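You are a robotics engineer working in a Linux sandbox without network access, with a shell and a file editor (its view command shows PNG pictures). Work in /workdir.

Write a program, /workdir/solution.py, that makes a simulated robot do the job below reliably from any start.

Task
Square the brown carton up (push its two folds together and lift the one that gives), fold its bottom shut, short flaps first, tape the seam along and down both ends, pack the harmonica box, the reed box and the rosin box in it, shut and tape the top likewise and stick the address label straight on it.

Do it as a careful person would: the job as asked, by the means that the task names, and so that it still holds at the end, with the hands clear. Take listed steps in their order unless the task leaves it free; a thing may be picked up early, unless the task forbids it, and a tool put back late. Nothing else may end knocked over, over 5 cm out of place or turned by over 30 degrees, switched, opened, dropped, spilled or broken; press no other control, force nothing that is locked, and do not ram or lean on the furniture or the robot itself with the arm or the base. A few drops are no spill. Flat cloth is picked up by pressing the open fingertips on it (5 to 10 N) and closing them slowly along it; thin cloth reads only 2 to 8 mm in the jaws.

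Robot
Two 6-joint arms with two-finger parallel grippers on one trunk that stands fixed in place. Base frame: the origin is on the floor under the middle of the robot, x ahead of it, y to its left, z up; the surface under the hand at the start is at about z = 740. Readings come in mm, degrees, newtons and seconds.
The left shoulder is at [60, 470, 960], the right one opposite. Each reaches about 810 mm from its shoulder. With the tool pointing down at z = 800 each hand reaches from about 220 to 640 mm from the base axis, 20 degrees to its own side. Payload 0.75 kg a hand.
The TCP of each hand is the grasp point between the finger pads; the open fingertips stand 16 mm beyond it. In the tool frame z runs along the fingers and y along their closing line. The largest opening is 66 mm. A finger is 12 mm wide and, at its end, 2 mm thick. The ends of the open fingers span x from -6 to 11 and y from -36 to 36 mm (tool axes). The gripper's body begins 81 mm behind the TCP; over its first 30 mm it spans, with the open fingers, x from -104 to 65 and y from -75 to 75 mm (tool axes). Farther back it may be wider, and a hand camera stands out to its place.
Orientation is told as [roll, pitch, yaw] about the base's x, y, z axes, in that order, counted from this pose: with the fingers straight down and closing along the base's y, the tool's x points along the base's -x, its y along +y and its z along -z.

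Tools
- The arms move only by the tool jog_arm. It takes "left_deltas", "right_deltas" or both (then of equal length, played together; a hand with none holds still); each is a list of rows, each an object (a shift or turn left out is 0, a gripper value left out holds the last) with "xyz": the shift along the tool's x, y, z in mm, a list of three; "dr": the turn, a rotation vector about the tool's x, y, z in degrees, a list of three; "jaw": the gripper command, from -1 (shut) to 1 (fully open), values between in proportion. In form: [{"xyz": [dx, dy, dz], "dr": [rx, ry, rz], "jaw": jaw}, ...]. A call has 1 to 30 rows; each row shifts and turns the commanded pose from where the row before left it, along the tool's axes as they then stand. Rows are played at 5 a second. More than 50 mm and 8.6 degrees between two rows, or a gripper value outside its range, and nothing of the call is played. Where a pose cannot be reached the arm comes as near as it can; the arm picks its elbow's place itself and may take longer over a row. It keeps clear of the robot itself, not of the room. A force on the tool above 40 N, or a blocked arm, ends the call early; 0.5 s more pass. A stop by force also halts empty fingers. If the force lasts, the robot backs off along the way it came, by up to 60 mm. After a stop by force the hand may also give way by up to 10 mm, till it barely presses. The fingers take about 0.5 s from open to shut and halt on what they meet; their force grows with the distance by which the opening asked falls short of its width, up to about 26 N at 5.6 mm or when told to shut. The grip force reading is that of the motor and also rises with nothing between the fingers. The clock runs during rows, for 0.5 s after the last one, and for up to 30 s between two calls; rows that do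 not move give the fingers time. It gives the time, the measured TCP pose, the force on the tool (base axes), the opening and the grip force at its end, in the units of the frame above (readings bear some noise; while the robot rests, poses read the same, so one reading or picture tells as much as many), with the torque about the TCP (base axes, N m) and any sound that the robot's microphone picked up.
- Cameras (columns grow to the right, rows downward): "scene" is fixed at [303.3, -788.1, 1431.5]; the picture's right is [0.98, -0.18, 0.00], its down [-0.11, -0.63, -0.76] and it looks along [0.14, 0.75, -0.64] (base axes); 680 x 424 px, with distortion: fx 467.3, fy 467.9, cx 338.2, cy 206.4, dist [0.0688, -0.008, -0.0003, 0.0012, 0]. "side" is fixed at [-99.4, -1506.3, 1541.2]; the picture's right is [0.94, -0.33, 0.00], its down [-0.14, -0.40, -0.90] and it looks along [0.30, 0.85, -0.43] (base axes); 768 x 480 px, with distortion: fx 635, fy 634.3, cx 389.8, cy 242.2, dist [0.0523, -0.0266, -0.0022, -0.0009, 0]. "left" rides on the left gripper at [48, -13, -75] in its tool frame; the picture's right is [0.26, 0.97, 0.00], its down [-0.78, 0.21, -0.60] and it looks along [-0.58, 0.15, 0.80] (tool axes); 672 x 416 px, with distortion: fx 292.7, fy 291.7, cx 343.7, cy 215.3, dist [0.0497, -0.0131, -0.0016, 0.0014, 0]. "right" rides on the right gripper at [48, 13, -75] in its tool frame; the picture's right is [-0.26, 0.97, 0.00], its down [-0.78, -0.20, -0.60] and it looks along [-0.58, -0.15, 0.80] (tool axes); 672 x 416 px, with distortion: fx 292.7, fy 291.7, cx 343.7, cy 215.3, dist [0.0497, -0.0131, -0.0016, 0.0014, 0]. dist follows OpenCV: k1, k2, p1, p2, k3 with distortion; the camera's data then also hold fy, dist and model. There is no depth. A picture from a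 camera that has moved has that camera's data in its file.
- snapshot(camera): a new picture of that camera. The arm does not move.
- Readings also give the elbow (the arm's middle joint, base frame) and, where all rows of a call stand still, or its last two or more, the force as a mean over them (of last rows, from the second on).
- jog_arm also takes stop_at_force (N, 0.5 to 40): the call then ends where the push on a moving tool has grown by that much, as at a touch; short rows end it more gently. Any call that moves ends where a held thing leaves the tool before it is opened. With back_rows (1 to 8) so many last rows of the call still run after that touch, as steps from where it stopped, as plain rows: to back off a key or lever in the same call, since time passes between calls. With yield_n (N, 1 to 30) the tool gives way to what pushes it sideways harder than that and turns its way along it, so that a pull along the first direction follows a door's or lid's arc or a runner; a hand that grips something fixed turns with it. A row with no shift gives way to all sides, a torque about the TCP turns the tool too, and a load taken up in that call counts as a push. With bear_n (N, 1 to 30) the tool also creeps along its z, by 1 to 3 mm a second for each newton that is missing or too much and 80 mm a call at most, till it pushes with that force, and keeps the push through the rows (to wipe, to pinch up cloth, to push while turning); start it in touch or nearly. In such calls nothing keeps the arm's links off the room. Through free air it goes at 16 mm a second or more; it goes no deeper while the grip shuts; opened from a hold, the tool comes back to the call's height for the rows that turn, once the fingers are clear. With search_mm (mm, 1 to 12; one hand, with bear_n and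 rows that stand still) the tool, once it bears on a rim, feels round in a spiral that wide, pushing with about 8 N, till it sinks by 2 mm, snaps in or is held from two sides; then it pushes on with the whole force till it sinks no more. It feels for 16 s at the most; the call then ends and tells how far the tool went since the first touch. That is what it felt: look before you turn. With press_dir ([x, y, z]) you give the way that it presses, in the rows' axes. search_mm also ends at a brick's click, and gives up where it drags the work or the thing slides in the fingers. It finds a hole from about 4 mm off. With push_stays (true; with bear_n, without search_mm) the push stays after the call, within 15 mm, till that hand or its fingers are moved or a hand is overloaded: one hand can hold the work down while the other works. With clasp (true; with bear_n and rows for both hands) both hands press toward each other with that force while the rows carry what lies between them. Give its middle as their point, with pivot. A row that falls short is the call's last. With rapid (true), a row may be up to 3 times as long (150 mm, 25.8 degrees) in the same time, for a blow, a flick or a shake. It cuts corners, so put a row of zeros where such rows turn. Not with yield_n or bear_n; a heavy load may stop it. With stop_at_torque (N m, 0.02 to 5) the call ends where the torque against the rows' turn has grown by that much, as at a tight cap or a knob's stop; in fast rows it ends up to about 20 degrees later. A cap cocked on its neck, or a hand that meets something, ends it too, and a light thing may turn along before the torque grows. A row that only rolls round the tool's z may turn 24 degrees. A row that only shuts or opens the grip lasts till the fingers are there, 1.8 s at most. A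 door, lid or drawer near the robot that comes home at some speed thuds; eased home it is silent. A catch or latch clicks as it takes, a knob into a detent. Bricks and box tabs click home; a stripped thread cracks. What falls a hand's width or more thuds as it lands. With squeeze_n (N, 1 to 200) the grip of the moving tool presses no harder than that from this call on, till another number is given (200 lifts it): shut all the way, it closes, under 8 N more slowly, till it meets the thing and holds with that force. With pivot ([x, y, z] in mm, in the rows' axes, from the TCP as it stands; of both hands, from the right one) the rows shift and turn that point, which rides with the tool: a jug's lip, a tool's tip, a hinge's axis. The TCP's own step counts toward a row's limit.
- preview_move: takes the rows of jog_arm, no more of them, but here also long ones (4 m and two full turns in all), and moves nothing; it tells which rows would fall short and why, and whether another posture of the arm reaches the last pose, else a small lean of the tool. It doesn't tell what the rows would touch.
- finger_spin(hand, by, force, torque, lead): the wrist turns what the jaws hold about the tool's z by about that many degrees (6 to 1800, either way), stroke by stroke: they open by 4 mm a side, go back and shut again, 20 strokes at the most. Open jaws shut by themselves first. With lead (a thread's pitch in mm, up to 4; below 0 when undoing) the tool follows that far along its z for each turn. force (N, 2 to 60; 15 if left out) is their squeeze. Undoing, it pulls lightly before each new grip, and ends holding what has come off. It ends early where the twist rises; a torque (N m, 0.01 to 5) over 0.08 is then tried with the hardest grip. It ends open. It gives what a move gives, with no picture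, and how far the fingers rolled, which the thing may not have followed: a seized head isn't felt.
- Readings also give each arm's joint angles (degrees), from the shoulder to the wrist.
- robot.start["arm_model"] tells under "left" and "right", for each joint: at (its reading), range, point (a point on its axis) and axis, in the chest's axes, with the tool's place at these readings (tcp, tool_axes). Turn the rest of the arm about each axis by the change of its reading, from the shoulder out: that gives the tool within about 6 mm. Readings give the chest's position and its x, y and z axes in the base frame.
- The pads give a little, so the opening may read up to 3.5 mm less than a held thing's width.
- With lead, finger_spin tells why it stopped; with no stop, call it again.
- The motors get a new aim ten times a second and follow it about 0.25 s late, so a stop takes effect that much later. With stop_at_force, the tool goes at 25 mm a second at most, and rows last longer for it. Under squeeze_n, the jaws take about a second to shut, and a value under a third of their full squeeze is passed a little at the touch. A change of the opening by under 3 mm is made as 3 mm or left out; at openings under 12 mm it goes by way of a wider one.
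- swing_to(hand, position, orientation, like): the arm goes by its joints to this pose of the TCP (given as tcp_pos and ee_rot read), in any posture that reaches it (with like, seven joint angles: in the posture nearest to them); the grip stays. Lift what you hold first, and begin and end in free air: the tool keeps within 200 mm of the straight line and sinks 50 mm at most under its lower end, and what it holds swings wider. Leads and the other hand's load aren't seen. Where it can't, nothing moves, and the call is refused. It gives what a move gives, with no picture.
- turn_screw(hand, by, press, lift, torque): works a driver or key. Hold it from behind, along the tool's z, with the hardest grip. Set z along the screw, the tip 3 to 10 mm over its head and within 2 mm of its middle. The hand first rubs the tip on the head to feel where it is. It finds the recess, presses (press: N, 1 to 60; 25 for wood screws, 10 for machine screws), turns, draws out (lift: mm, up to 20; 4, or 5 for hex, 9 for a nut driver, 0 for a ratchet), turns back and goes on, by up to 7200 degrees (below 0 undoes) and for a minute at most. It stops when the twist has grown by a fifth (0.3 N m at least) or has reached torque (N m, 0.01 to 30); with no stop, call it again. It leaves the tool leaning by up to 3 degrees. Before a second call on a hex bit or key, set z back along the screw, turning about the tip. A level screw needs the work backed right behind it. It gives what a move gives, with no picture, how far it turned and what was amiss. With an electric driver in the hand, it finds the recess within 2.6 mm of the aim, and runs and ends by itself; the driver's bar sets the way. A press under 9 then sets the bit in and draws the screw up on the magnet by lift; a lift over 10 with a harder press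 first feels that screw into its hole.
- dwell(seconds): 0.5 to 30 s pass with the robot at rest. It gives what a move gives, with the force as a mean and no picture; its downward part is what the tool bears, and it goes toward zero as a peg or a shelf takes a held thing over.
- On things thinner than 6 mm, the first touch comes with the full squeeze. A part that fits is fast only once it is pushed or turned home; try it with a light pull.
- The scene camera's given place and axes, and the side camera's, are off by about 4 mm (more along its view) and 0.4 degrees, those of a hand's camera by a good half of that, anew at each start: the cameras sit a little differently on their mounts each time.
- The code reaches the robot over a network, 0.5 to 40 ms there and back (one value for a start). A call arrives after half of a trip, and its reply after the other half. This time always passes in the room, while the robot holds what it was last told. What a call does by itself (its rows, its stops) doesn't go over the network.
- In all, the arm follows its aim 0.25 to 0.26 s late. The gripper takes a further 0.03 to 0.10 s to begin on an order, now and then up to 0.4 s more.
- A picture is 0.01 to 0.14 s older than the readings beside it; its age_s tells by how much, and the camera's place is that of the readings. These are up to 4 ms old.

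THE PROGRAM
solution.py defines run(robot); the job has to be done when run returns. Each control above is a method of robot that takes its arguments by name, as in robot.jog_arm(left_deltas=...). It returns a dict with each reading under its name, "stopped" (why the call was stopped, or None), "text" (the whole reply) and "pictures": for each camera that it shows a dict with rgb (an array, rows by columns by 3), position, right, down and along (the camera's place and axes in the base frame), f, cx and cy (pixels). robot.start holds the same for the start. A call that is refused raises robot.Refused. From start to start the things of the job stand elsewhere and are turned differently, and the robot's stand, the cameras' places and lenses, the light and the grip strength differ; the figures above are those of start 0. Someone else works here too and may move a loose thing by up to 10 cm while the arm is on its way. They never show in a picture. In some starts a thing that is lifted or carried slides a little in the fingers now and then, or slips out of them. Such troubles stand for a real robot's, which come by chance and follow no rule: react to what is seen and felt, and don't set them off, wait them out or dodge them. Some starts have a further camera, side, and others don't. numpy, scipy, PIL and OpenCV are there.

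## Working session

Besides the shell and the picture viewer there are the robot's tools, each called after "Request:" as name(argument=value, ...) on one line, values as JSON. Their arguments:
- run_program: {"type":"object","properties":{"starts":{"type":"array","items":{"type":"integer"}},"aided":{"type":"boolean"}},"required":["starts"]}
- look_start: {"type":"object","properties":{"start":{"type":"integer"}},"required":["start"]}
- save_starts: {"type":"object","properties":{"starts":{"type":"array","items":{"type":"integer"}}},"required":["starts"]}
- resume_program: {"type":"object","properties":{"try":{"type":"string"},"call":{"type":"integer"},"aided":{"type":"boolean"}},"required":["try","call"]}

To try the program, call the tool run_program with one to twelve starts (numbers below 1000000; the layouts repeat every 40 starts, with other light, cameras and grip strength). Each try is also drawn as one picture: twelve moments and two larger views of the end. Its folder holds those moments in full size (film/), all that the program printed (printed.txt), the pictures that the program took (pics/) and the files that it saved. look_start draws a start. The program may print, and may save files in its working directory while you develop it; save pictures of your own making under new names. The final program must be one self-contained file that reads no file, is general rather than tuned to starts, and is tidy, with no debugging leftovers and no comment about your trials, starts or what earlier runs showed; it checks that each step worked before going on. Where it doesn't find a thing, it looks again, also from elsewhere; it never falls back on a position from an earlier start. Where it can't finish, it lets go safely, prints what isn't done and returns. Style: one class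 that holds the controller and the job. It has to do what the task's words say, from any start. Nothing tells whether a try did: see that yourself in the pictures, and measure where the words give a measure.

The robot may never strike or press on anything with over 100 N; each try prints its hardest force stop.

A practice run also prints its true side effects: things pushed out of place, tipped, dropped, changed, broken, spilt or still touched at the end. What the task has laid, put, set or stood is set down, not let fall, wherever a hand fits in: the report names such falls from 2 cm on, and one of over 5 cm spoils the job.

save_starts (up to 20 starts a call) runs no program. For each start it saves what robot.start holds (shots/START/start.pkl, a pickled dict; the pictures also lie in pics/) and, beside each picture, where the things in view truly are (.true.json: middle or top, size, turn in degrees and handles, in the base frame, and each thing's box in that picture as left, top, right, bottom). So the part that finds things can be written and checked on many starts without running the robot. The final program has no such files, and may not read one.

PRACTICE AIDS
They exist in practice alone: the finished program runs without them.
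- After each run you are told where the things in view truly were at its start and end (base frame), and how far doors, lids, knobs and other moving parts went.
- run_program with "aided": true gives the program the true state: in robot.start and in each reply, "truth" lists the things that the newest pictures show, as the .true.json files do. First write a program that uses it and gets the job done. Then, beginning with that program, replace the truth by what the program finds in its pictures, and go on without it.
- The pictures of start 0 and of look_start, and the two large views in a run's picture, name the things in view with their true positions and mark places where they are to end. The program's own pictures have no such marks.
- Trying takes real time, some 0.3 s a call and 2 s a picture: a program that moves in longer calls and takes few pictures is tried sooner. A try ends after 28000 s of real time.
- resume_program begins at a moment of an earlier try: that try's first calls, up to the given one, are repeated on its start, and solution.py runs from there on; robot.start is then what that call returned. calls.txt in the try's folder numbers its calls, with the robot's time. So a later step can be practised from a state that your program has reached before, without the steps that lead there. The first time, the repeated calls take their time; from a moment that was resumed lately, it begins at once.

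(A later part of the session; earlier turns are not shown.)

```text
truly, at the start (base frame, mm): brown carton middle [390.0, -165.0, 742.0], turned -90.0 degrees; harmonica box middle [265.0, 127.0, 755.0], turned -162.0 degrees; brown carton inside top [345.0, -165.0, 828.0], turned -90.0 degrees; reed box middle [372.0, 116.0, 753.0], turned -93.0 degrees; rosin box middle [395.0, 225.0, 754.0], turned -97.0 degrees; address label middle [520.0, 70.0, 815.0], turned -90.0 degrees; brown carton left wall middle [390.0, -130.0, 749.0], turned to 2.0 degrees (shut 90.0, open 0.0); brown carton front bottom flap middle [296.0, -165.0, 742.0], turned to 0.0 degrees (shut 90.0, open 0.0); brown carton left bottom flap middle [300.0, -130.0, 749.0], turned to 0.0 degrees (shut 90.0, open 0.0); brown carton back wall middle [390.0, -335.0, 752.0], turned to 178.0 degrees (shut 90.0, open 0.0); brown carton back bottom flap middle [296.0, -335.0, 752.0], turned to 0.0 degrees (shut 90.0, open 0.0); label feeder middle [546.0, 70.0, 777.0], turned -90.0 degrees; brown carton front top flap middle [484.0, -165.0, 742.0], turned to 0.0 degrees (shut 90.0, open 0.0); brown carton left top flap middle [480.0, -130.0, 749.0], turned to 0.0 degrees (shut 90.0, open 0.0); brown carton right wall middle [390.0, -370.0, 745.0], turned to 2.0 degrees (shut 90.0, open 0.0); brown carton right bottom flap middle [300.0, -370.0, 745.0], turned to -0.0 degrees (shut 90.0, open 0.0)
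truly, at the end (base frame, mm): brown carton middle [440.0, -80.0, 792.0], turned -43.0 degrees; address label middle [406.0, -110.0, 845.0], turned -132.0 degrees; blue tape gun middle [417.0, -588.0, 769.0], turned 11.0 degrees; brown carton right top flap middle [438.0, -198.0, 839.0], turned to 90.0 degrees (shut 90.0, open 0.0); brown carton back top flap middle [351.0, -176.0, 843.0], turned to 90.2 degrees (shut 90.0, open 0.0); brown carton back wall middle [322.0, -208.0, 792.0], turned to 90.4 degrees (shut 90.0, open 0.0); brown carton right wall middle [470.0, -227.0, 792.0], turned to 89.6 degrees (shut 90.0, open 0.0)
truly, parts that move: brown carton left wall turns from 90 (shut) to 0 (open) degrees: 2 at the start, 2 to 135 on the way, 89.6 at the end; brown carton front bottom flap turns from 90 (shut) to 0 (open) degrees: 0 at the start, -0.4 to 90.3 on the way, 90 at the end; brown carton left bottom flap turns from 90 (shut) to 0 (open) degrees: 0 at the start, 0 to 150.2 on the way, 89.7 at the end; brown carton back wall turns from 90 (shut) to 0 (open) degrees: 178 at the start, 45 to 178 on the way, 90.4 at the end; brown carton back bottom flap turns from 90 (shut) to 0 (open) degrees: 0 at the start, -1.1 to 90.3 on the way, 90 at the end; brown carton front top flap turns from 90 (shut) to 0 (open) degrees: 0 at the start, -1.3 to 90.3 on the way, 90.3 at the end; brown carton left top flap turns from 90 (shut) to 0 (open) degrees: 0 at the start, 0 to 148.9 on the way, 90 at the end; brown carton right wall turns from 90 (shut) to 0 (open) degrees: 2 at the start, 2 to 135 on the way, 89.6 at the end
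Couldn't tape the bottom: a move was stopped: stopped in row 8 (right hand): the held thing left the tool; the commanded pose is now the measured one.

start 228: the program ran to its end; ended at 1655 s after 812 calls; force stops 0; side effects: none; picture: runs/096_start228/film.png
truly, at the start (base frame, mm): brown carton middle [340.0, -165.0, 742.0], turned -90.0 degrees; harmonica box middle [230.0, 163.0, 755.0], turned -92.0 degrees; brown carton inside top [295.0, -165.0, 828.0], turned -90.0 degrees; reed box middle [284.0, 16.0, 753.0], turned 131.0 degrees; rosin box middle [346.0, 199.0, 754.0], turned 74.0 degrees; address label middle [470.0, 70.0, 815.0], turned -90.0 degrees; brown carton left wall middle [340.0, -130.0, 749.0], turned to 2.0 degrees (shut 90.0, open 0.0); brown carton left bottom flap middle [250.0, -130.0, 749.0], turned to 0.0 degrees (shut 90.0, open 0.0); brown carton front bottom flap middle [246.0, -165.0, 742.0], turned to 0.0 degrees (shut 90.0, open 0.0); brown carton left top flap middle [430.0, -130.0, 749.0], turned to 0.0 degrees (shut 90.0, open 0.0); label feeder middle [496.0, 70.0, 777.0], turned -90.0 degrees; brown carton front top flap middle [434.0, -165.0, 742.0], turned to 0.0 degrees (shut 90.0, open 0.0); brown carton back wall middle [340.0, -335.0, 752.0], turned to 178.0 degrees (shut 90.0, open 0.0); brown carton back bottom flap middle [246.0, -335.0, 752.0], turned to 0.0 degrees (shut 90.0, open 0.0); brown carton back top flap middle [434.0, -335.0, 752.0], turned to 0.0 degrees (shut 90.0, open 0.0); brown carton right wall middle [340.0, -370.0, 745.0], turned to 2.0 degrees (shut 90.0, open 0.0)
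truly, at the end (base frame, mm): brown carton middle [437.0, -77.0, 792.0], turned -43.0 degrees; address label middle [401.0, -105.0, 845.0], turned -131.0 degrees; blue tape gun middle [356.0, -585.0, 769.0], turned 10.0 degrees; brown carton right top flap middle [436.0, -198.0, 839.0], turned to 90.0 degrees (shut 90.0, open 0.0); brown carton back top flap middle [352.0, -177.0, 843.0], turned to 90.2 degrees (shut 90.0, open 0.0); brown carton back wall middle [323.0, -208.0, 792.0], turned to 92.3 degrees (shut 90.0, open 0.0); brown carton right wall middle [469.0, -226.0, 792.0], turned to 87.7 degrees (shut 90.0, open 0.0); brown carton front top flap middle [407.0, -109.0, 843.0], turned to 90.3 degrees (shut 90.0, open 0.0)
truly, parts that move: brown carton left wall turns from 90 (shut) to 0 (open) degrees: 2 at the start, 2 to 135 on the way, 87.7 at the end; brown carton left bottom flap turns from 90 (shut) to 0 (open) degrees: 0 at the start, 0 to 149.8 on the way, 89.7 at the end; brown carton front bottom flap turns from 90 (shut) to 0 (open) degrees: 0 at the start, -0.5 to 90.3 on the way, 90 at the end; brown carton left top flap turns from 90 (shut) to 0 (open) degrees: 0 at the start, 0 to 151.6 on the way, 90.3 at the end; brown carton front top flap turns from 90 (shut) to 0 (open) degrees: 0 at the start, -1.5 to 90.3 on the way, 90.3 at the end; brown carton back wall turns from 90 (shut) to 0 (open) degrees: 178 at the start, 45 to 178 on the way, 92.3 at the end; brown carton back bottom flap turns from 90 (shut) to 0 (open) degrees: 0 at the start, -1.4 to 90.3 on the way, 90 at the end; brown carton back top flap turns from 90 (shut) to 0 (open) degrees: 0 at the start, 0 to 90.3 on the way, 90.2 at the end
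Couldn't pack the reed box: the reed box isn't in the left hand.

start 229: the program ran to its end; ended at 1505 s after 739 calls; force stops 0; side effects: none; picture: runs/096_start229/film.png
truly, at the start (base frame, mm): brown carton middle [331.0, -181.0, 742.0], turned -85.0 degrees; harmonica box middle [288.0, 169.0, 755.0], turned 128.0 degrees; brown carton inside top [287.0, -185.0, 828.0], turned -85.0 degrees; reed box middle [343.0, 44.0, 753.0], turned 155.0 degrees; rosin box middle [386.0, 225.0, 754.0], turned 83.0 degrees; address label middle [577.0, 33.0, 815.0], turned -68.0 degrees; brown carton left wall middle [328.0, -146.0, 749.0], turned to 2.0 degrees (shut 90.0, open 0.0); brown carton left top flap middle [417.0, -138.0, 749.0], turned to 0.0 degrees (shut 90.0, open 0.0); brown carton front top flap middle [424.0, -172.0, 742.0], turned to 0.0 degrees (shut 90.0, open 0.0); brown carton left bottom flap middle [238.0, -155.0, 749.0], turned to 0.0 degrees (shut 90.0, open 0.0); brown carton front bottom flap middle [238.0, -190.0, 742.0], turned to 0.0 degrees (shut 90.0, open 0.0); brown carton back wall middle [347.0, -350.0, 752.0], turned to 178.0 degrees (shut 90.0, open 0.0); brown carton back top flap middle [440.0, -341.0, 752.0], turned to 0.0 degrees (shut 90.0, open 0.0); label feeder middle [601.0, 42.0, 777.0], turned -68.0 degrees; brown carton back bottom flap middle [254.0, -359.0, 752.0], turned to 0.0 degrees (shut 90.0, open 0.0); brown carton right wall middle [350.0, -385.0, 745.0], turned to 2.0 degrees (shut 90.0, open 0.0)
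truly, at the end (base frame, mm): brown carton middle [406.0, -120.0, 792.0], turned -46.0 degrees; address label middle [315.0, -208.0, 845.0], turned 44.0 degrees; brown carton right top flap middle [398.0, -238.0, 839.0], turned to 90.0 degrees (shut 90.0, open 0.0); brown carton back top flap middle [313.0, -212.0, 843.0], turned to 90.3 degrees (shut 90.0, open 0.0); brown carton right wall middle [428.0, -269.0, 792.0], turned to 89.2 degrees (shut 90.0, open 0.0); blue tape gun middle [484.0, -591.0, 769.0], turned 32.0 degrees; brown carton back wall middle [282.0, -241.0, 792.0], turned to 90.8 degrees (shut 90.0, open 0.0); brown carton front top flap middle [375.0, -150.0, 843.0], turned to 90.2 degrees (shut 90.0, open 0.0); brown carton left top flap middle [290.0, -123.0, 839.0], turned to 90.0 degrees (shut 90.0, open 0.0); brown carton back bottom flap middle [313.0, -212.0, 742.0], turned to 90.0 degrees (shut 90.0, open 0.0)
truly, parts that move: brown carton left wall turns from 90 (shut) to 0 (open) degrees: 2 at the start, 2 to 135 on the way, 89.2 at the end; brown carton left top flap turns from 90 (shut) to 0 (open) degrees: 0 at the start, 0 to 147.6 on the way, 90 at the end; brown carton front top flap turns from 90 (shut) to 0 (open) degrees: 0 at the start, -1 to 90.3 on the way, 90.2 at the end; brown carton left bottom flap turns from 90 (shut) to 0 (open) degrees: 0 at the start, 0 to 145.9 on the way, 89.7 at the end; brown carton front bottom flap turns from 90 (shut) to 0 (open) degrees: 0 at the start, -0.2 to 90.3 on the way, 90 at the end; brown carton back wall turns from 90 (shut) to 0 (open) degrees: 178 at the start, 45 to 178 on the way, 90.8 at the end; brown carton back top flap turns from 90 (shut) to 0 (open) degrees: 0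 at the start, -0.5 to 90.3 on the way, 90.3 at the end; brown carton back bottom flap turns from 90 (shut) to 0 (open) degrees: 0 at the start, -1.2 to 90.3 on the way, 90 at the end
Couldn't put the rosin box aside: the rosin box has moved.

start 230: the program ran to its end; ended at 1722 s after 857 calls; force stops 0; side effects: none; picture: runs/096_start230/film.png
truly, at the start (base frame, mm): brown carton middle [439.0, -229.0, 742.0], turned -89.0 degrees; harmonica box middle [275.0, 165.0, 755.0], turned 72.0 degrees; brown carton inside top [394.0, -230.0, 828.0], turned -89.0 degrees; reed box middle [409.0, -23.0, 753.0], turned -126.0 degrees; rosin box middle [236.0, 23.0, 754.0], turned -133.0 degrees; address label middle [520.0, 27.0, 815.0], turned -80.0 degrees; brown carton left bottom flap middle [348.0, -195.0, 749.0], turned to 0.0 degrees (shut 90.0, open 0.0); brown carton front bottom flap middle [345.0, -230.0, 742.0], turned to 0.0 degrees (shut 90.0, open 0.0); brown carton left wall middle [438.0, -194.0, 749.0], turned to 2.0 degrees (shut 90.0, open 0.0); label feeder middle [545.0, 31.0, 777.0], turned -80.0 degrees; brown carton back bottom flap middle [347.0, -400.0, 752.0], turned to 0.0 degrees (shut 90.0, open 0.0); brown carton back wall middle [441.0, -399.0, 752.0], turned to 178.0 degrees (shut 90.0, open 0.0); brown carton left top flap middle [528.0, -193.0, 749.0], turned to 0.0 degrees (shut 90.0, open 0.0); brown carton front top flap middle [532.0, -228.0, 742.0], turned to 0.0 degrees (shut 90.0, open 0.0); brown carton right bottom flap middle [351.0, -435.0, 745.0], turned to -0.0 degrees (shut 90.0, open 0.0); brown carton right wall middle [441.0, -434.0, 745.0], turned to 2.0 degrees (shut 90.0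, open 0.0)
truly, at the end (base frame, mm): brown carton middle [490.0, -125.0, 792.0], turned -44.0 degrees; address label middle [399.0, -216.0, 845.0], turned -133.0 degrees; brown carton back top flap middle [404.0, -223.0, 843.0], turned to 90.3 degrees (shut 90.0, open 0.0); blue tape gun middle [395.0, -608.0, 769.0], turned -12.0 degrees; brown carton right top flap middle [488.0, -245.0, 839.0], turned to 90.0 degrees (shut 90.0, open 0.0); brown carton back wall middle [374.0, -255.0, 792.0], turned to 92.3 degrees (shut 90.0, open 0.0); brown carton right wall middle [520.0, -274.0, 792.0], turned to 87.7 degrees (shut 90.0, open 0.0); brown carton front top flap middle [460.0, -156.0, 843.0], turned to 90.2 degrees (shut 90.0, open 0.0); brown carton left top flap middle [376.0, -134.0, 839.0], turned to 90.0 degrees (shut 90.0, open 0.0)
truly, parts that move: brown carton left bottom flap turns from 90 (shut) to 0 (open) degrees: 0 at the start, 0 to 148.4 on the way, 89.7 at the end; brown carton front bottom flap turns from 90 (shut) to 0 (open) degrees: 0 at the start, 0 to 90.3 on the way, 90 at the end; brown carton left wall turns from 90 (shut) to 0 (open) degrees: 2 at the start, 2 to 135 on the way, 87.7 at the end; brown carton back bottom flap turns from 90 (shut) to 0 (open) degrees: 0 at the start, -1.7 to 90.3 on the way, 90 at the end; brown carton back wall turns from 90 (shut) to 0 (open) degrees: 178 at the start, 45 to 178 on the way, 92.3 at the end; brown carton left top flap turns from 90 (shut) to 0 (open) degrees: 0 at the start, 0 to 149.5 on the way, 90 at the end; brown carton front top flap turns from 90 (shut) to 0 (open) degrees: 0 at the start, -1.4 to 90.3 on the way, 90.2 at the end; brown carton right bottom flap turns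 from 90 (shut) to 0 (open) degrees: -0 at the start, -0 to 147.2 on the way, 89.7 at the end

start 231: the program ran to its end; ended at 1608 s after 792 calls; force stops 0; side effects: none; picture: runs/096_start231/film.png
truly, at the start (base frame, mm): brown carton middle [346.0, -191.0, 742.0], turned -95.0 degrees; harmonica box middle [250.0, 79.0, 755.0], turned 13.0 degrees; brown carton inside top [301.0, -187.0, 828.0], turned -95.0 degrees; reed box middle [331.0, 168.0, 753.0], turned -177.0 degrees; rosin box middle [364.0, 44.0, 754.0], turned -78.0 degrees; address label middle [480.0, 115.0, 815.0], turned -80.0 degrees; brown carton back top flap middle [423.0, -369.0, 752.0], turned to 0.0 degrees (shut 90.0, open 0.0); brown carton front top flap middle [439.0, -200.0, 742.0], turned to 0.0 degrees (shut 90.0, open 0.0); brown carton back wall middle [329.0, -360.0, 752.0], turned to 178.0 degrees (shut 90.0, open 0.0); brown carton left top flap middle [438.0, -164.0, 749.0], turned to 0.0 degrees (shut 90.0, open 0.0); brown carton right top flap middle [416.0, -403.0, 745.0], turned to -0.0 degrees (shut 90.0, open 0.0); brown carton left wall middle [349.0, -156.0, 749.0], turned to 2.0 degrees (shut 90.0, open 0.0); brown carton right wall middle [326.0, -395.0, 745.0], turned to 2.0 degrees (shut 90.0, open 0.0); label feeder middle [506.0, 119.0, 777.0], turned -80.0 degrees; brown carton back bottom flap middle [236.0, -351.0, 752.0], turned to 0.0 degrees (shut 90.0, open 0.0); brown carton front bottom flap middle [252.0, -182.0, 742.0], turned to 0.0 degrees (shut 90.0, open 0.0)
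truly, at the end (base frame, mm): brown carton middle [443.0, -78.0, 792.0], turned -42.0 degrees; address label middle [410.0, -109.0, 845.0], turned -132.0 degrees; blue tape gun middle [463.0, -606.0, 769.0], turned -3.0 degrees; brown carton right top flap middle [442.0, -194.0, 838.0], turned to 91.7 degrees (shut 90.0, open 0.0); brown carton back top flap middle [354.0, -173.0, 843.0], turned to 90.2 degrees (shut 90.0, open 0.0); brown carton back wall middle [325.0, -205.0, 792.0], turned to 89.6 degrees (shut 90.0, open 0.0); brown carton right wall middle [474.0, -223.0, 792.0], turned to 90.4 degrees (shut 90.0, open 0.0); brown carton front top flap middle [414.0, -110.0, 843.0], turned to 90.3 degrees (shut 90.0, open 0.0)
truly, parts that move: brown carton back top flap turns from 90 (shut) to 0 (open) degrees: 0 at the start, -1 to 90.3 on the way, 90.2 at the end; brown carton front top flap turns from 90 (shut) to 0 (open) degrees: 0 at the start, -1.7 to 90.3 on the way, 90.3 at the end; brown carton back wall turns from 90 (shut) to 0 (open) degrees: 178 at the start, 45 to 178 on the way, 89.6 at the end; brown carton left top flap turns from 90 (shut) to 0 (open) degrees: 0 at the start, 0 to 135.8 on the way, 90 at the end; brown carton right top flap turns from 90 (shut) to 0 (open) degrees: -0 at the start, -0 to 151.4 on the way, 91.7 at the end; brown carton left wall turns from 90 (shut) to 0 (open) degrees: 2 at the start, 2 to 135 on the way, 90.4 at the end; brown carton right wall turns from 90 (shut) to 0 (open) degrees: 2 at the start, 2 to 135 on the way, 90.4 at the end; brown carton back bottom flap turns from 90 (shut) to 0 (open) degrees: 0 at the start, -1.7 to 90.3 on the way, 90 at the end
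Couldn't pack the harmonica box: the harmonica box has moved.

start 232: the program ran to its end; ended at 1510 s after 758 calls; force stops 2, the hardest at 46 N; side effects: none; picture: runs/096_start232/film.png
truly, at the start (base frame, mm): brown carton middle [477.0, -244.0, 742.0], turned -108.0 degrees; harmonica box middle [325.0, 91.0, 755.0], turned 95.0 degrees; brown carton inside top [434.0, -231.0, 828.0], turned -108.0 degrees; reed box middle [462.0, 22.0, 753.0], turned -113.0 degrees; rosin box middle [428.0, 129.0, 754.0], turned -124.0 degrees; address label middle [599.0, 49.0, 815.0], turned -86.0 degrees; brown carton back bottom flap middle [336.0, -378.0, 752.0], turned to 0.0 degrees (shut 90.0, open 0.0); brown carton back wall middle [425.0, -406.0, 752.0], turned to 178.0 degrees (shut 90.0, open 0.0); brown carton front bottom flap middle [387.0, -216.0, 742.0], turned to 0.0 degrees (shut 90.0, open 0.0); brown carton left bottom flap middle [402.0, -183.0, 749.0], turned to 0.0 degrees (shut 90.0, open 0.0); brown carton left wall middle [487.0, -211.0, 749.0], turned to 2.0 degrees (shut 90.0, open 0.0); brown carton right bottom flap middle [329.0, -412.0, 745.0], turned to -0.0 degrees (shut 90.0, open 0.0); brown carton right wall middle [415.0, -440.0, 745.0], turned to 2.0 degrees (shut 90.0, open 0.0); brown carton back top flap middle [515.0, -434.0, 752.0], turned to 0.0 degrees (shut 90.0, open 0.0); brown carton front top flap middle [566.0, -272.0, 742.0], turned to 0.0 degrees (shut 90.0, open 0.0); brown carton left top flap middle [573.0, -238.0, 749.0], turned to 0.0 degrees (shut 90.0, open 0.0)
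truly, at the end (base frame, mm): brown carton middle [418.0, 3.0, 792.0], turned -70.0 degrees; harmonica box middle [304.0, -34.0, 762.0], turned 113.0 degrees; reed box middle [367.0, -15.0, 760.0], turned -67.0 degrees; rosin box middle [336.0, -17.0, 789.0], turned 111.0 degrees; address label middle [599.0, 49.0, 815.0], turned -86.0 degrees; blue tape gun middle [485.0, -636.0, 769.0], turned 12.0 degrees; brown carton right top flap middle [364.0, -101.0, 850.0], turned to 76.2 degrees (shut 90.0, open 0.0); brown carton right wall middle [378.0, -140.0, 792.0], turned to 91.0 degrees (shut 90.0, open 0.0)
truly, parts that move: brown carton back bottom flap turns from 90 (shut) to 0 (open) degrees: 0 at the start, -1.5 to 90.3 on the way, 90 at the end; brown carton back wall turns from 90 (shut) to 0 (open) degrees: 178 at the start, 45 to 178 on the way, 89 at the end; brown carton front bottom flap turns from 90 (shut) to 0 (open) degrees: 0 at the start, -0.5 to 90.3 on the way, 90 at the end; brown carton left bottom flap turns from 90 (shut) to 0 (open) degrees: 0 at the start, 0 to 149.3 on the way, 89.7 at the end; brown carton left wall turns from 90 (shut) to 0 (open) degrees: 2 at the start, 2 to 135 on the way, 91 at the end; brown carton right bottom flap turns from 90 (shut) to 0 (open) degrees: -0 at the start, -0 to 148.2 on the way, 89.7 at the end; brown carton right wall turns from 90 (shut) to 0 (open) degrees: 2 at the start, 2 to 94.2 on the way, 91 at the end; brown carton back top flap turns from 90 (shut) to 0 (open) degrees: 0 at the start, 0 to 4.2 on the way, 1.4 at the end
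Couldn't put the harmonica box aside: a move was stopped: stopped in row 7 (left hand): the held thing left the tool; the commanded pose is now the measured one.
Couldn't pack the harmonica box: the harmonica box has moved.
Couldn't fold the short top flaps: a move was stopped: stopped in row 3 (left hand): the force on the tool passed its limit at 46 N (the readings are from after the stop); the commanded pose is now the measured one.
Couldn't fold the far top flap: a move was stopped: stopped in row 23 (left hand): the arm was blocked; the commanded pose is now the measured one.
Couldn't fold the far top flap: a move was stopped: stopped in row 21 (left hand): the force on the tool passed its limit at 40 N (the readings are from after the stop); the commanded pose is now the measured one.
Couldn't fold the far top flap: a move was stopped: stopped in row 19 (left hand): the arm was blocked; the commanded pose is now the measured one.
Couldn't fold the far top flap: a move was stopped: stopped in row 20 (left hand): the arm was blocked; the commanded pose is now the measured one.
Couldn't fold the far top flap: a move was stopped: stopped in row 21 (left hand): the arm was blocked; the commanded pose is now the measured one.
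Giving up, as it didn't manage to fold the far top flap. Not done: fold the short top flaps, tape the top, lay the label on, press the label down.

start 233: the program ran to its end; ended at 1508 s after 726 calls; force stops 0; side effects: none; picture: runs/096_start233/film.png
truly, at the start (base frame, mm): brown carton middle [440.0, -115.0, 742.0], turned -90.0 degrees; harmonica box middle [312.0, 242.0, 755.0], turned -15.0 degrees; brown carton inside top [395.0, -115.0, 828.0], turned -90.0 degrees; reed box middle [456.0, 59.0, 753.0], turned 158.0 degrees; rosin box middle [463.0, 234.0, 754.0], turned 4.0 degrees; address label middle [570.0, 120.0, 815.0], turned -90.0 degrees; brown carton left bottom flap middle [350.0, -80.0, 749.0], turned to 0.0 degrees (shut 90.0, open 0.0); brown carton front bottom flap middle [346.0, -115.0, 742.0], turned to 0.0 degrees (shut 90.0, open 0.0); brown carton left wall middle [440.0, -80.0, 749.0], turned to 2.0 degrees (shut 90.0, open 0.0); label feeder middle [596.0, 120.0, 777.0], turned -90.0 degrees; brown carton back bottom flap middle [346.0, -285.0, 752.0], turned to 0.0 degrees (shut 90.0, open 0.0); brown carton left top flap middle [530.0, -80.0, 749.0], turned to 0.0 degrees (shut 90.0, open 0.0); brown carton right bottom flap middle [350.0, -320.0, 745.0], turned to -0.0 degrees (shut 90.0, open 0.0); brown carton back wall middle [440.0, -285.0, 752.0], turned to 178.0 degrees (shut 90.0, open 0.0); brown carton front top flap middle [534.0, -115.0, 742.0], turned to 0.0 degrees (shut 90.0, open 0.0); brown carton right wall middle [440.0, -320.0, 745.0], turned to 2.0 degrees (shut 90.0, open 0.0)
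truly, at the end (base frame, mm): brown carton middle [440.0, -75.0, 792.0], turned -42.0 degrees; address label middle [404.0, -107.0, 845.0], turned -131.0 degrees; blue tape gun middle [467.0, -539.0, 769.0], turned 10.0 degrees; brown carton back top flap middle [355.0, -174.0, 843.0], turned to 90.2 degrees (shut 90.0, open 0.0); brown carton right top flap middle [441.0, -194.0, 839.0], turned to 90.2 degrees (shut 90.0, open 0.0); brown carton back wall middle [326.0, -206.0, 792.0], turned to 91.2 degrees (shut 90.0, open 0.0); brown carton right wall middle [474.0, -222.0, 792.0], turned to 88.8 degrees (shut 90.0, open 0.0); brown carton front top flap middle [411.0, -107.0, 843.0], turned to 90.3 degrees (shut 90.0, open 0.0)
truly, parts that move: brown carton left bottom flap turns from 90 (shut) to 0 (open) degrees: 0 at the start, 0 to 149.3 on the way, 89.7 at the end; brown carton front bottom flap turns from 90 (shut) to 0 (open) degrees: 0 at the start, 0 to 90.3 on the way, 90 at the end; brown carton left wall turns from 90 (shut) to 0 (open) degrees: 2 at the start, 2 to 135 on the way, 88.8 at the end; brown carton back bottom flap turns from 90 (shut) to 0 (open) degrees: 0 at the start, -1.6 to 90.3 on the way, 90 at the end; brown carton left top flap turns from 90 (shut) to 0 (open) degrees: 0 at the start, 0 to 148.2 on the way, 90 at the end; brown carton right bottom flap turns from 90 (shut) to 0 (open) degrees: -0 at the start, -0 to 143.6 on the way, 89.7 at the end; brown carton back wall turns from 90 (shut) to 0 (open) degrees: 178 at the start, 45 to 178 on the way, 91.2 at the end; brown carton front top flap turns from 90 (shut) to 0 (open) degrees: 0 at the start, -1.4 to 90.3 on the way, 90.3 at the end

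start 234: the program ran to its end; ended at 1716 s after 796 calls; force stops 0; side effects: none; picture: runs/096_start234/film.png
truly, at the start (base frame, mm): brown carton middle [348.0, -150.0, 742.0], turned -63.0 degrees; harmonica box middle [330.0, 299.0, 755.0], turned 49.0 degrees; brown carton inside top [308.0, -171.0, 828.0], turned -63.0 degrees; reed box middle [341.0, 135.0, 753.0], turned -123.0 degrees; rosin box middle [443.0, 284.0, 754.0], turned 51.0 degrees; address label middle [454.0, 131.0, 815.0], turned -91.0 degrees; brown carton left wall middle [332.0, -119.0, 749.0], turned to 2.0 degrees (shut 90.0, open 0.0); brown carton left bottom flap middle [252.0, -160.0, 749.0], turned to 0.0 degrees (shut 90.0, open 0.0); label feeder middle [480.0, 130.0, 777.0], turned -91.0 degrees; brown carton left top flap middle [411.0, -78.0, 749.0], turned to 0.0 degrees (shut 90.0, open 0.0); brown carton front bottom flap middle [264.0, -193.0, 742.0], turned to 0.0 degrees (shut 90.0, open 0.0); brown carton front top flap middle [431.0, -107.0, 742.0], turned to 0.0 degrees (shut 90.0, open 0.0); brown carton back wall middle [426.0, -301.0, 752.0], turned to 178.0 degrees (shut 90.0, open 0.0); brown carton back bottom flap middle [343.0, -344.0, 752.0], turned to 0.0 degrees (shut 90.0, open 0.0); brown carton back top flap middle [509.0, -258.0, 752.0], turned to 0.0 degrees (shut 90.0, open 0.0); brown carton right wall middle [442.0, -332.0, 745.0], turned to 2.0 degrees (shut 90.0, open 0.0)
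truly, at the end (base frame, mm): brown carton middle [440.0, -79.0, 792.0], turned -43.0 degrees; address label middle [404.0, -112.0, 845.0], turned -133.0 degrees; blue tape gun middle [327.0, -582.0, 769.0], turned 20.0 degrees; brown carton right top flap middle [439.0, -196.0, 837.0], turned to 92.3 degrees (shut 90.0, open 0.0); brown carton back top flap middle [351.0, -174.0, 843.0], turned to 90.2 degrees (shut 90.0, open 0.0); brown carton back wall middle [322.0, -206.0, 792.0], turned to 89.7 degrees (shut 90.0, open 0.0); brown carton right wall middle [470.0, -225.0, 792.0], turned to 90.3 degrees (shut 90.0, open 0.0); brown carton front top flap middle [411.0, -111.0, 843.0], turned to 90.3 degrees (shut 90.0, open 0.0)
truly, parts that move: brown carton left wall turns from 90 (shut) to 0 (open) degrees: 2 at the start, 2 to 135 on the way, 90.3 at the end; brown carton left bottom flap turns from 90 (shut) to 0 (open) degrees: 0 at the start, 0 to 149.3 on the way, 89.7 at the end; brown carton left top flap turns from 90 (shut) to 0 (open) degrees: 0 at the start, 0 to 135.7 on the way, 90 at the end; brown carton front bottom flap turns from 90 (shut) to 0 (open) degrees: 0 at the start, -0.7 to 90.3 on the way, 90 at the end; brown carton front top flap turns from 90 (shut) to 0 (open) degrees: 0 at the start, -1 to 90.3 on the way, 90.3 at the end; brown carton back wall turns from 90 (shut) to 0 (open) degrees: 178 at the start, 45 to 178 on the way, 89.7 at the end; brown carton back bottom flap turns from 90 (shut) to 0 (open) degrees: 0 at the start, -1.6 to 90.3 on the way, 90 at the end; brown carton back top flap turns from 90 (shut) to 0 (open) degrees: 0 at the start, -0.3 to 90.3 on the way, 90.2 at the end

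start 261: the program ran to its end; ended at 2455 s after 1008 calls; force stops 0; side effects: none; picture: runs/096_start261/film.png
truly, at the start (base frame, mm): brown carton middle [336.0, -215.0, 742.0], turned -77.0 degrees; harmonica box middle [221.0, 56.0, 755.0], turned -92.0 degrees; brown carton inside top [293.0, -225.0, 828.0], turned -77.0 degrees; reed box middle [308.0, 21.0, 753.0], turned -102.0 degrees; rosin box middle [284.0, 197.0, 754.0], turned 144.0 degrees; address label middle [541.0, -42.0, 815.0], turned -87.0 degrees; brown carton back wall middle [375.0, -381.0, 752.0], turned to 178.0 degrees (shut 90.0, open 0.0); brown carton right wall middle [383.0, -415.0, 745.0], turned to 2.0 degrees (shut 90.0, open 0.0); brown carton back top flap middle [466.0, -359.0, 752.0], turned to 0.0 degrees (shut 90.0, open 0.0); brown carton right top flap middle [471.0, -394.0, 745.0], turned to -0.0 degrees (shut 90.0, open 0.0); brown carton back bottom flap middle [284.0, -402.0, 752.0], turned to 0.0 degrees (shut 90.0, open 0.0); brown carton right bottom flap middle [296.0, -435.0, 745.0], turned to -0.0 degrees (shut 90.0, open 0.0); blue tape gun middle [419.0, -596.0, 769.0], turned 8.0 degrees; label feeder middle [567.0, -40.0, 777.0], turned -87.0 degrees; brown carton left top flap middle [416.0, -160.0, 749.0], turned to 0.0 degrees (shut 90.0, open 0.0); brown carton front top flap middle [428.0, -194.0, 742.0], turned to 0.0 degrees (shut 90.0, open 0.0)
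truly, at the end (base frame, mm): brown carton middle [449.0, -77.0, 792.0], turned -43.0 degrees; address label middle [541.0, -42.0, 815.0], turned -87.0 degrees; blue tape gun middle [430.0, -605.0, 786.0], turned 48.0 degrees; brown carton right top flap middle [447.0, -194.0, 838.0], turned to 92.2 degrees (shut 90.0, open 0.0); brown carton back top flap middle [359.0, -172.0, 843.0], turned to 90.2 degrees (shut 90.0, open 0.0); brown carton back wall middle [330.0, -204.0, 792.0], turned to 89.6 degrees (shut 90.0, open 0.0); brown carton right wall middle [479.0, -223.0, 792.0], turned to 90.4 degrees (shut 90.0, open 0.0); brown carton front top flap middle [419.0, -109.0, 843.0], turned to 90.3 degrees (shut 90.0, open 0.0)
truly, parts that move: brown carton back wall turns from 90 (shut) to 0 (open) degrees: 178 at the start, 45 to 178 on the way, 89.6 at the end; brown carton right wall turns from 90 (shut) to 0 (open) degrees: 2 at the start, 2 to 135 on the way, 90.4 at the end; brown carton back top flap turns from 90 (shut) to 0 (open) degrees: 0 at the start, -0.4 to 90.3 on the way, 90.2 at the end; brown carton right top flap turns from 90 (shut) to 0 (open) degrees: -0 at the start, -0 to 152.1 on the way, 92.2 at the end; brown carton back bottom flap turns from 90 (shut) to 0 (open) degrees: 0 at the start, -2 to 90.3 on the way, 90 at the end; brown carton right bottom flap turns from 90 (shut) to 0 (open) degrees: -0 at the start, -0 to 148.2 on the way, 89.7 at the end; brown carton left top flap turns from 90 (shut) to 0 (open) degrees: 0 at the start, 0 to 135.8 on the way, 90 at the end; brown carton front top flap turns from 90 (shut) to 0 (open) degrees: 0 at the start, -1.3 to 90.3 on the way, 90.3 at the end
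Couldn't put the reed box aside: a move was stopped: stopped in row 6 (left hand): the held thing left the tool; the commanded pose is now the measured one.
Couldn't tape the top: a move was stopped: stopped in row 20 (right hand): the held thing left the tool; the commanded pose is now the measured one.
Couldn't recover: the gun isn't found.
Couldn't recover: the gun isn't found.
Couldn't recover: the gun isn't found.
Couldn't recover: the gun isn't found.
Couldn't recover: the gun isn't found.
Couldn't recover: the gun isn't found.
Couldn't recover: the gun isn't found.
Couldn't recover: the gun isn't found.
Couldn't recover: the gun isn't found.
Couldn't recover: the gun isn't found.
Couldn't recover: the gun isn't found.
Couldn't recover: the gun isn't found.
Couldn't recover: the gun isn't found.
Couldn't recover: the gun isn't found.
Giving up, as it didn't manage to recover. Not done: tape the top, lay the label on, press the label down.
```

```bash
cd /workdir; ls runs | tail -15; ls runs/096_start232 runs/096_start261; cat runs/096_start232/printed.txt | tail -30; echo; cat runs/096_start261/printed.txt | tail -30; wc -l work/src/*
```

```text
093_start223
094_start223
095_start223
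096_start224
096_start225
096_start226
096_start227
096_start228
096_start229
096_start230
096_start231
096_start232
096_start233
096_start234
096_start261
runs/096_start232:
calls.txt
film
film.png
pics
printed.txt
solution.py

runs/096_start261:
calls.txt
film
film.png
pics
printed.txt
solution.py
Couldn't put the harmonica box aside: a move was stopped: stopped in row 7 (left hand): the held thing left the tool; the commanded pose is now the measured one.
Couldn't pack the harmonica box: the harmonica box has moved.
Couldn't fold the short top flaps: a move was stopped: stopped in row 3 (left hand): the force on the tool passed its limit at 46 N (the readings are from after the stop); the commanded pose is now the measured one.
Couldn't fold the far top flap: a move was stopped: stopped in row 23 (left hand): the arm was blocked; the commanded pose is now the measured one.
Couldn't fold the far top flap: a move was stopped: stopped in row 21 (left hand): the force on the tool passed its limit at 40 N (the readings are from after the stop); the commanded pose is now the measured one.
Couldn't fold the far top flap: a move was stopped: stopped in row 19 (left hand): the arm was blocked; the commanded pose is now the measured one.
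Couldn't fold the far top flap: a move was stopped: stopped in row 20 (left hand): the arm was blocked; the commanded pose is now the measured one.
Couldn't fold the far top flap: a move was stopped: stopped in row 21 (left hand): the arm was blocked; the commanded pose is now the measured one.
Giving up, as it didn't manage to fold the far top flap. Not done: fold the short top flaps, tape the top, lay the label on, press the label down.

Couldn't put the reed box aside: a move was stopped: stopped in row 6 (left hand): the held thing left the tool; the commanded pose is now the measured one.
Couldn't tape the top: a move was stopped: stopped in row 20 (right hand): the held thing left the tool; the commanded pose is now the measured one.
Couldn't recover: the gun isn't found.
Couldn't recover: the gun isn't found.
Couldn't recover: the gun isn't found.
Couldn't recover: the gun isn't found.
Couldn't recover: the gun isn't found.
Couldn't recover: the gun isn't found.
Couldn't recover: the gun isn't found.
Couldn't recover: the gun isn't found.
Couldn't recover: the gun isn't found.
Couldn't recover: the gun isn't found.
Couldn't recover: the gun isn't found.
Couldn't recover: the gun isn't found.
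Couldn't recover: the gun isn't found.
Couldn't recover: the gun isn't found.
Giving up, as it didn't manage to recover. Not done: tape the top, lay the label on, press the label down.
    57 work/src/00_head.py
   246 work/src/10_geom.py
   140 work/src/11_moves.py
   176 work/src/12_shapes.py
   339 work/src/20_ctl.py
   137 work/src/30_see.py
   181 work/src/35_survey.py
   201 work/src/40_plan.py
    80 work/src/50_square.py
    90 work/src/52_stand.py
    65 work/src/55_clasp.py
   138 work/src/58_pack.py
    98 work/src/60_fold.py
   169 work/src/70_tape.py
   122 work/src/80_label.py
   130 work/src/90_job.py
  2369 total
```

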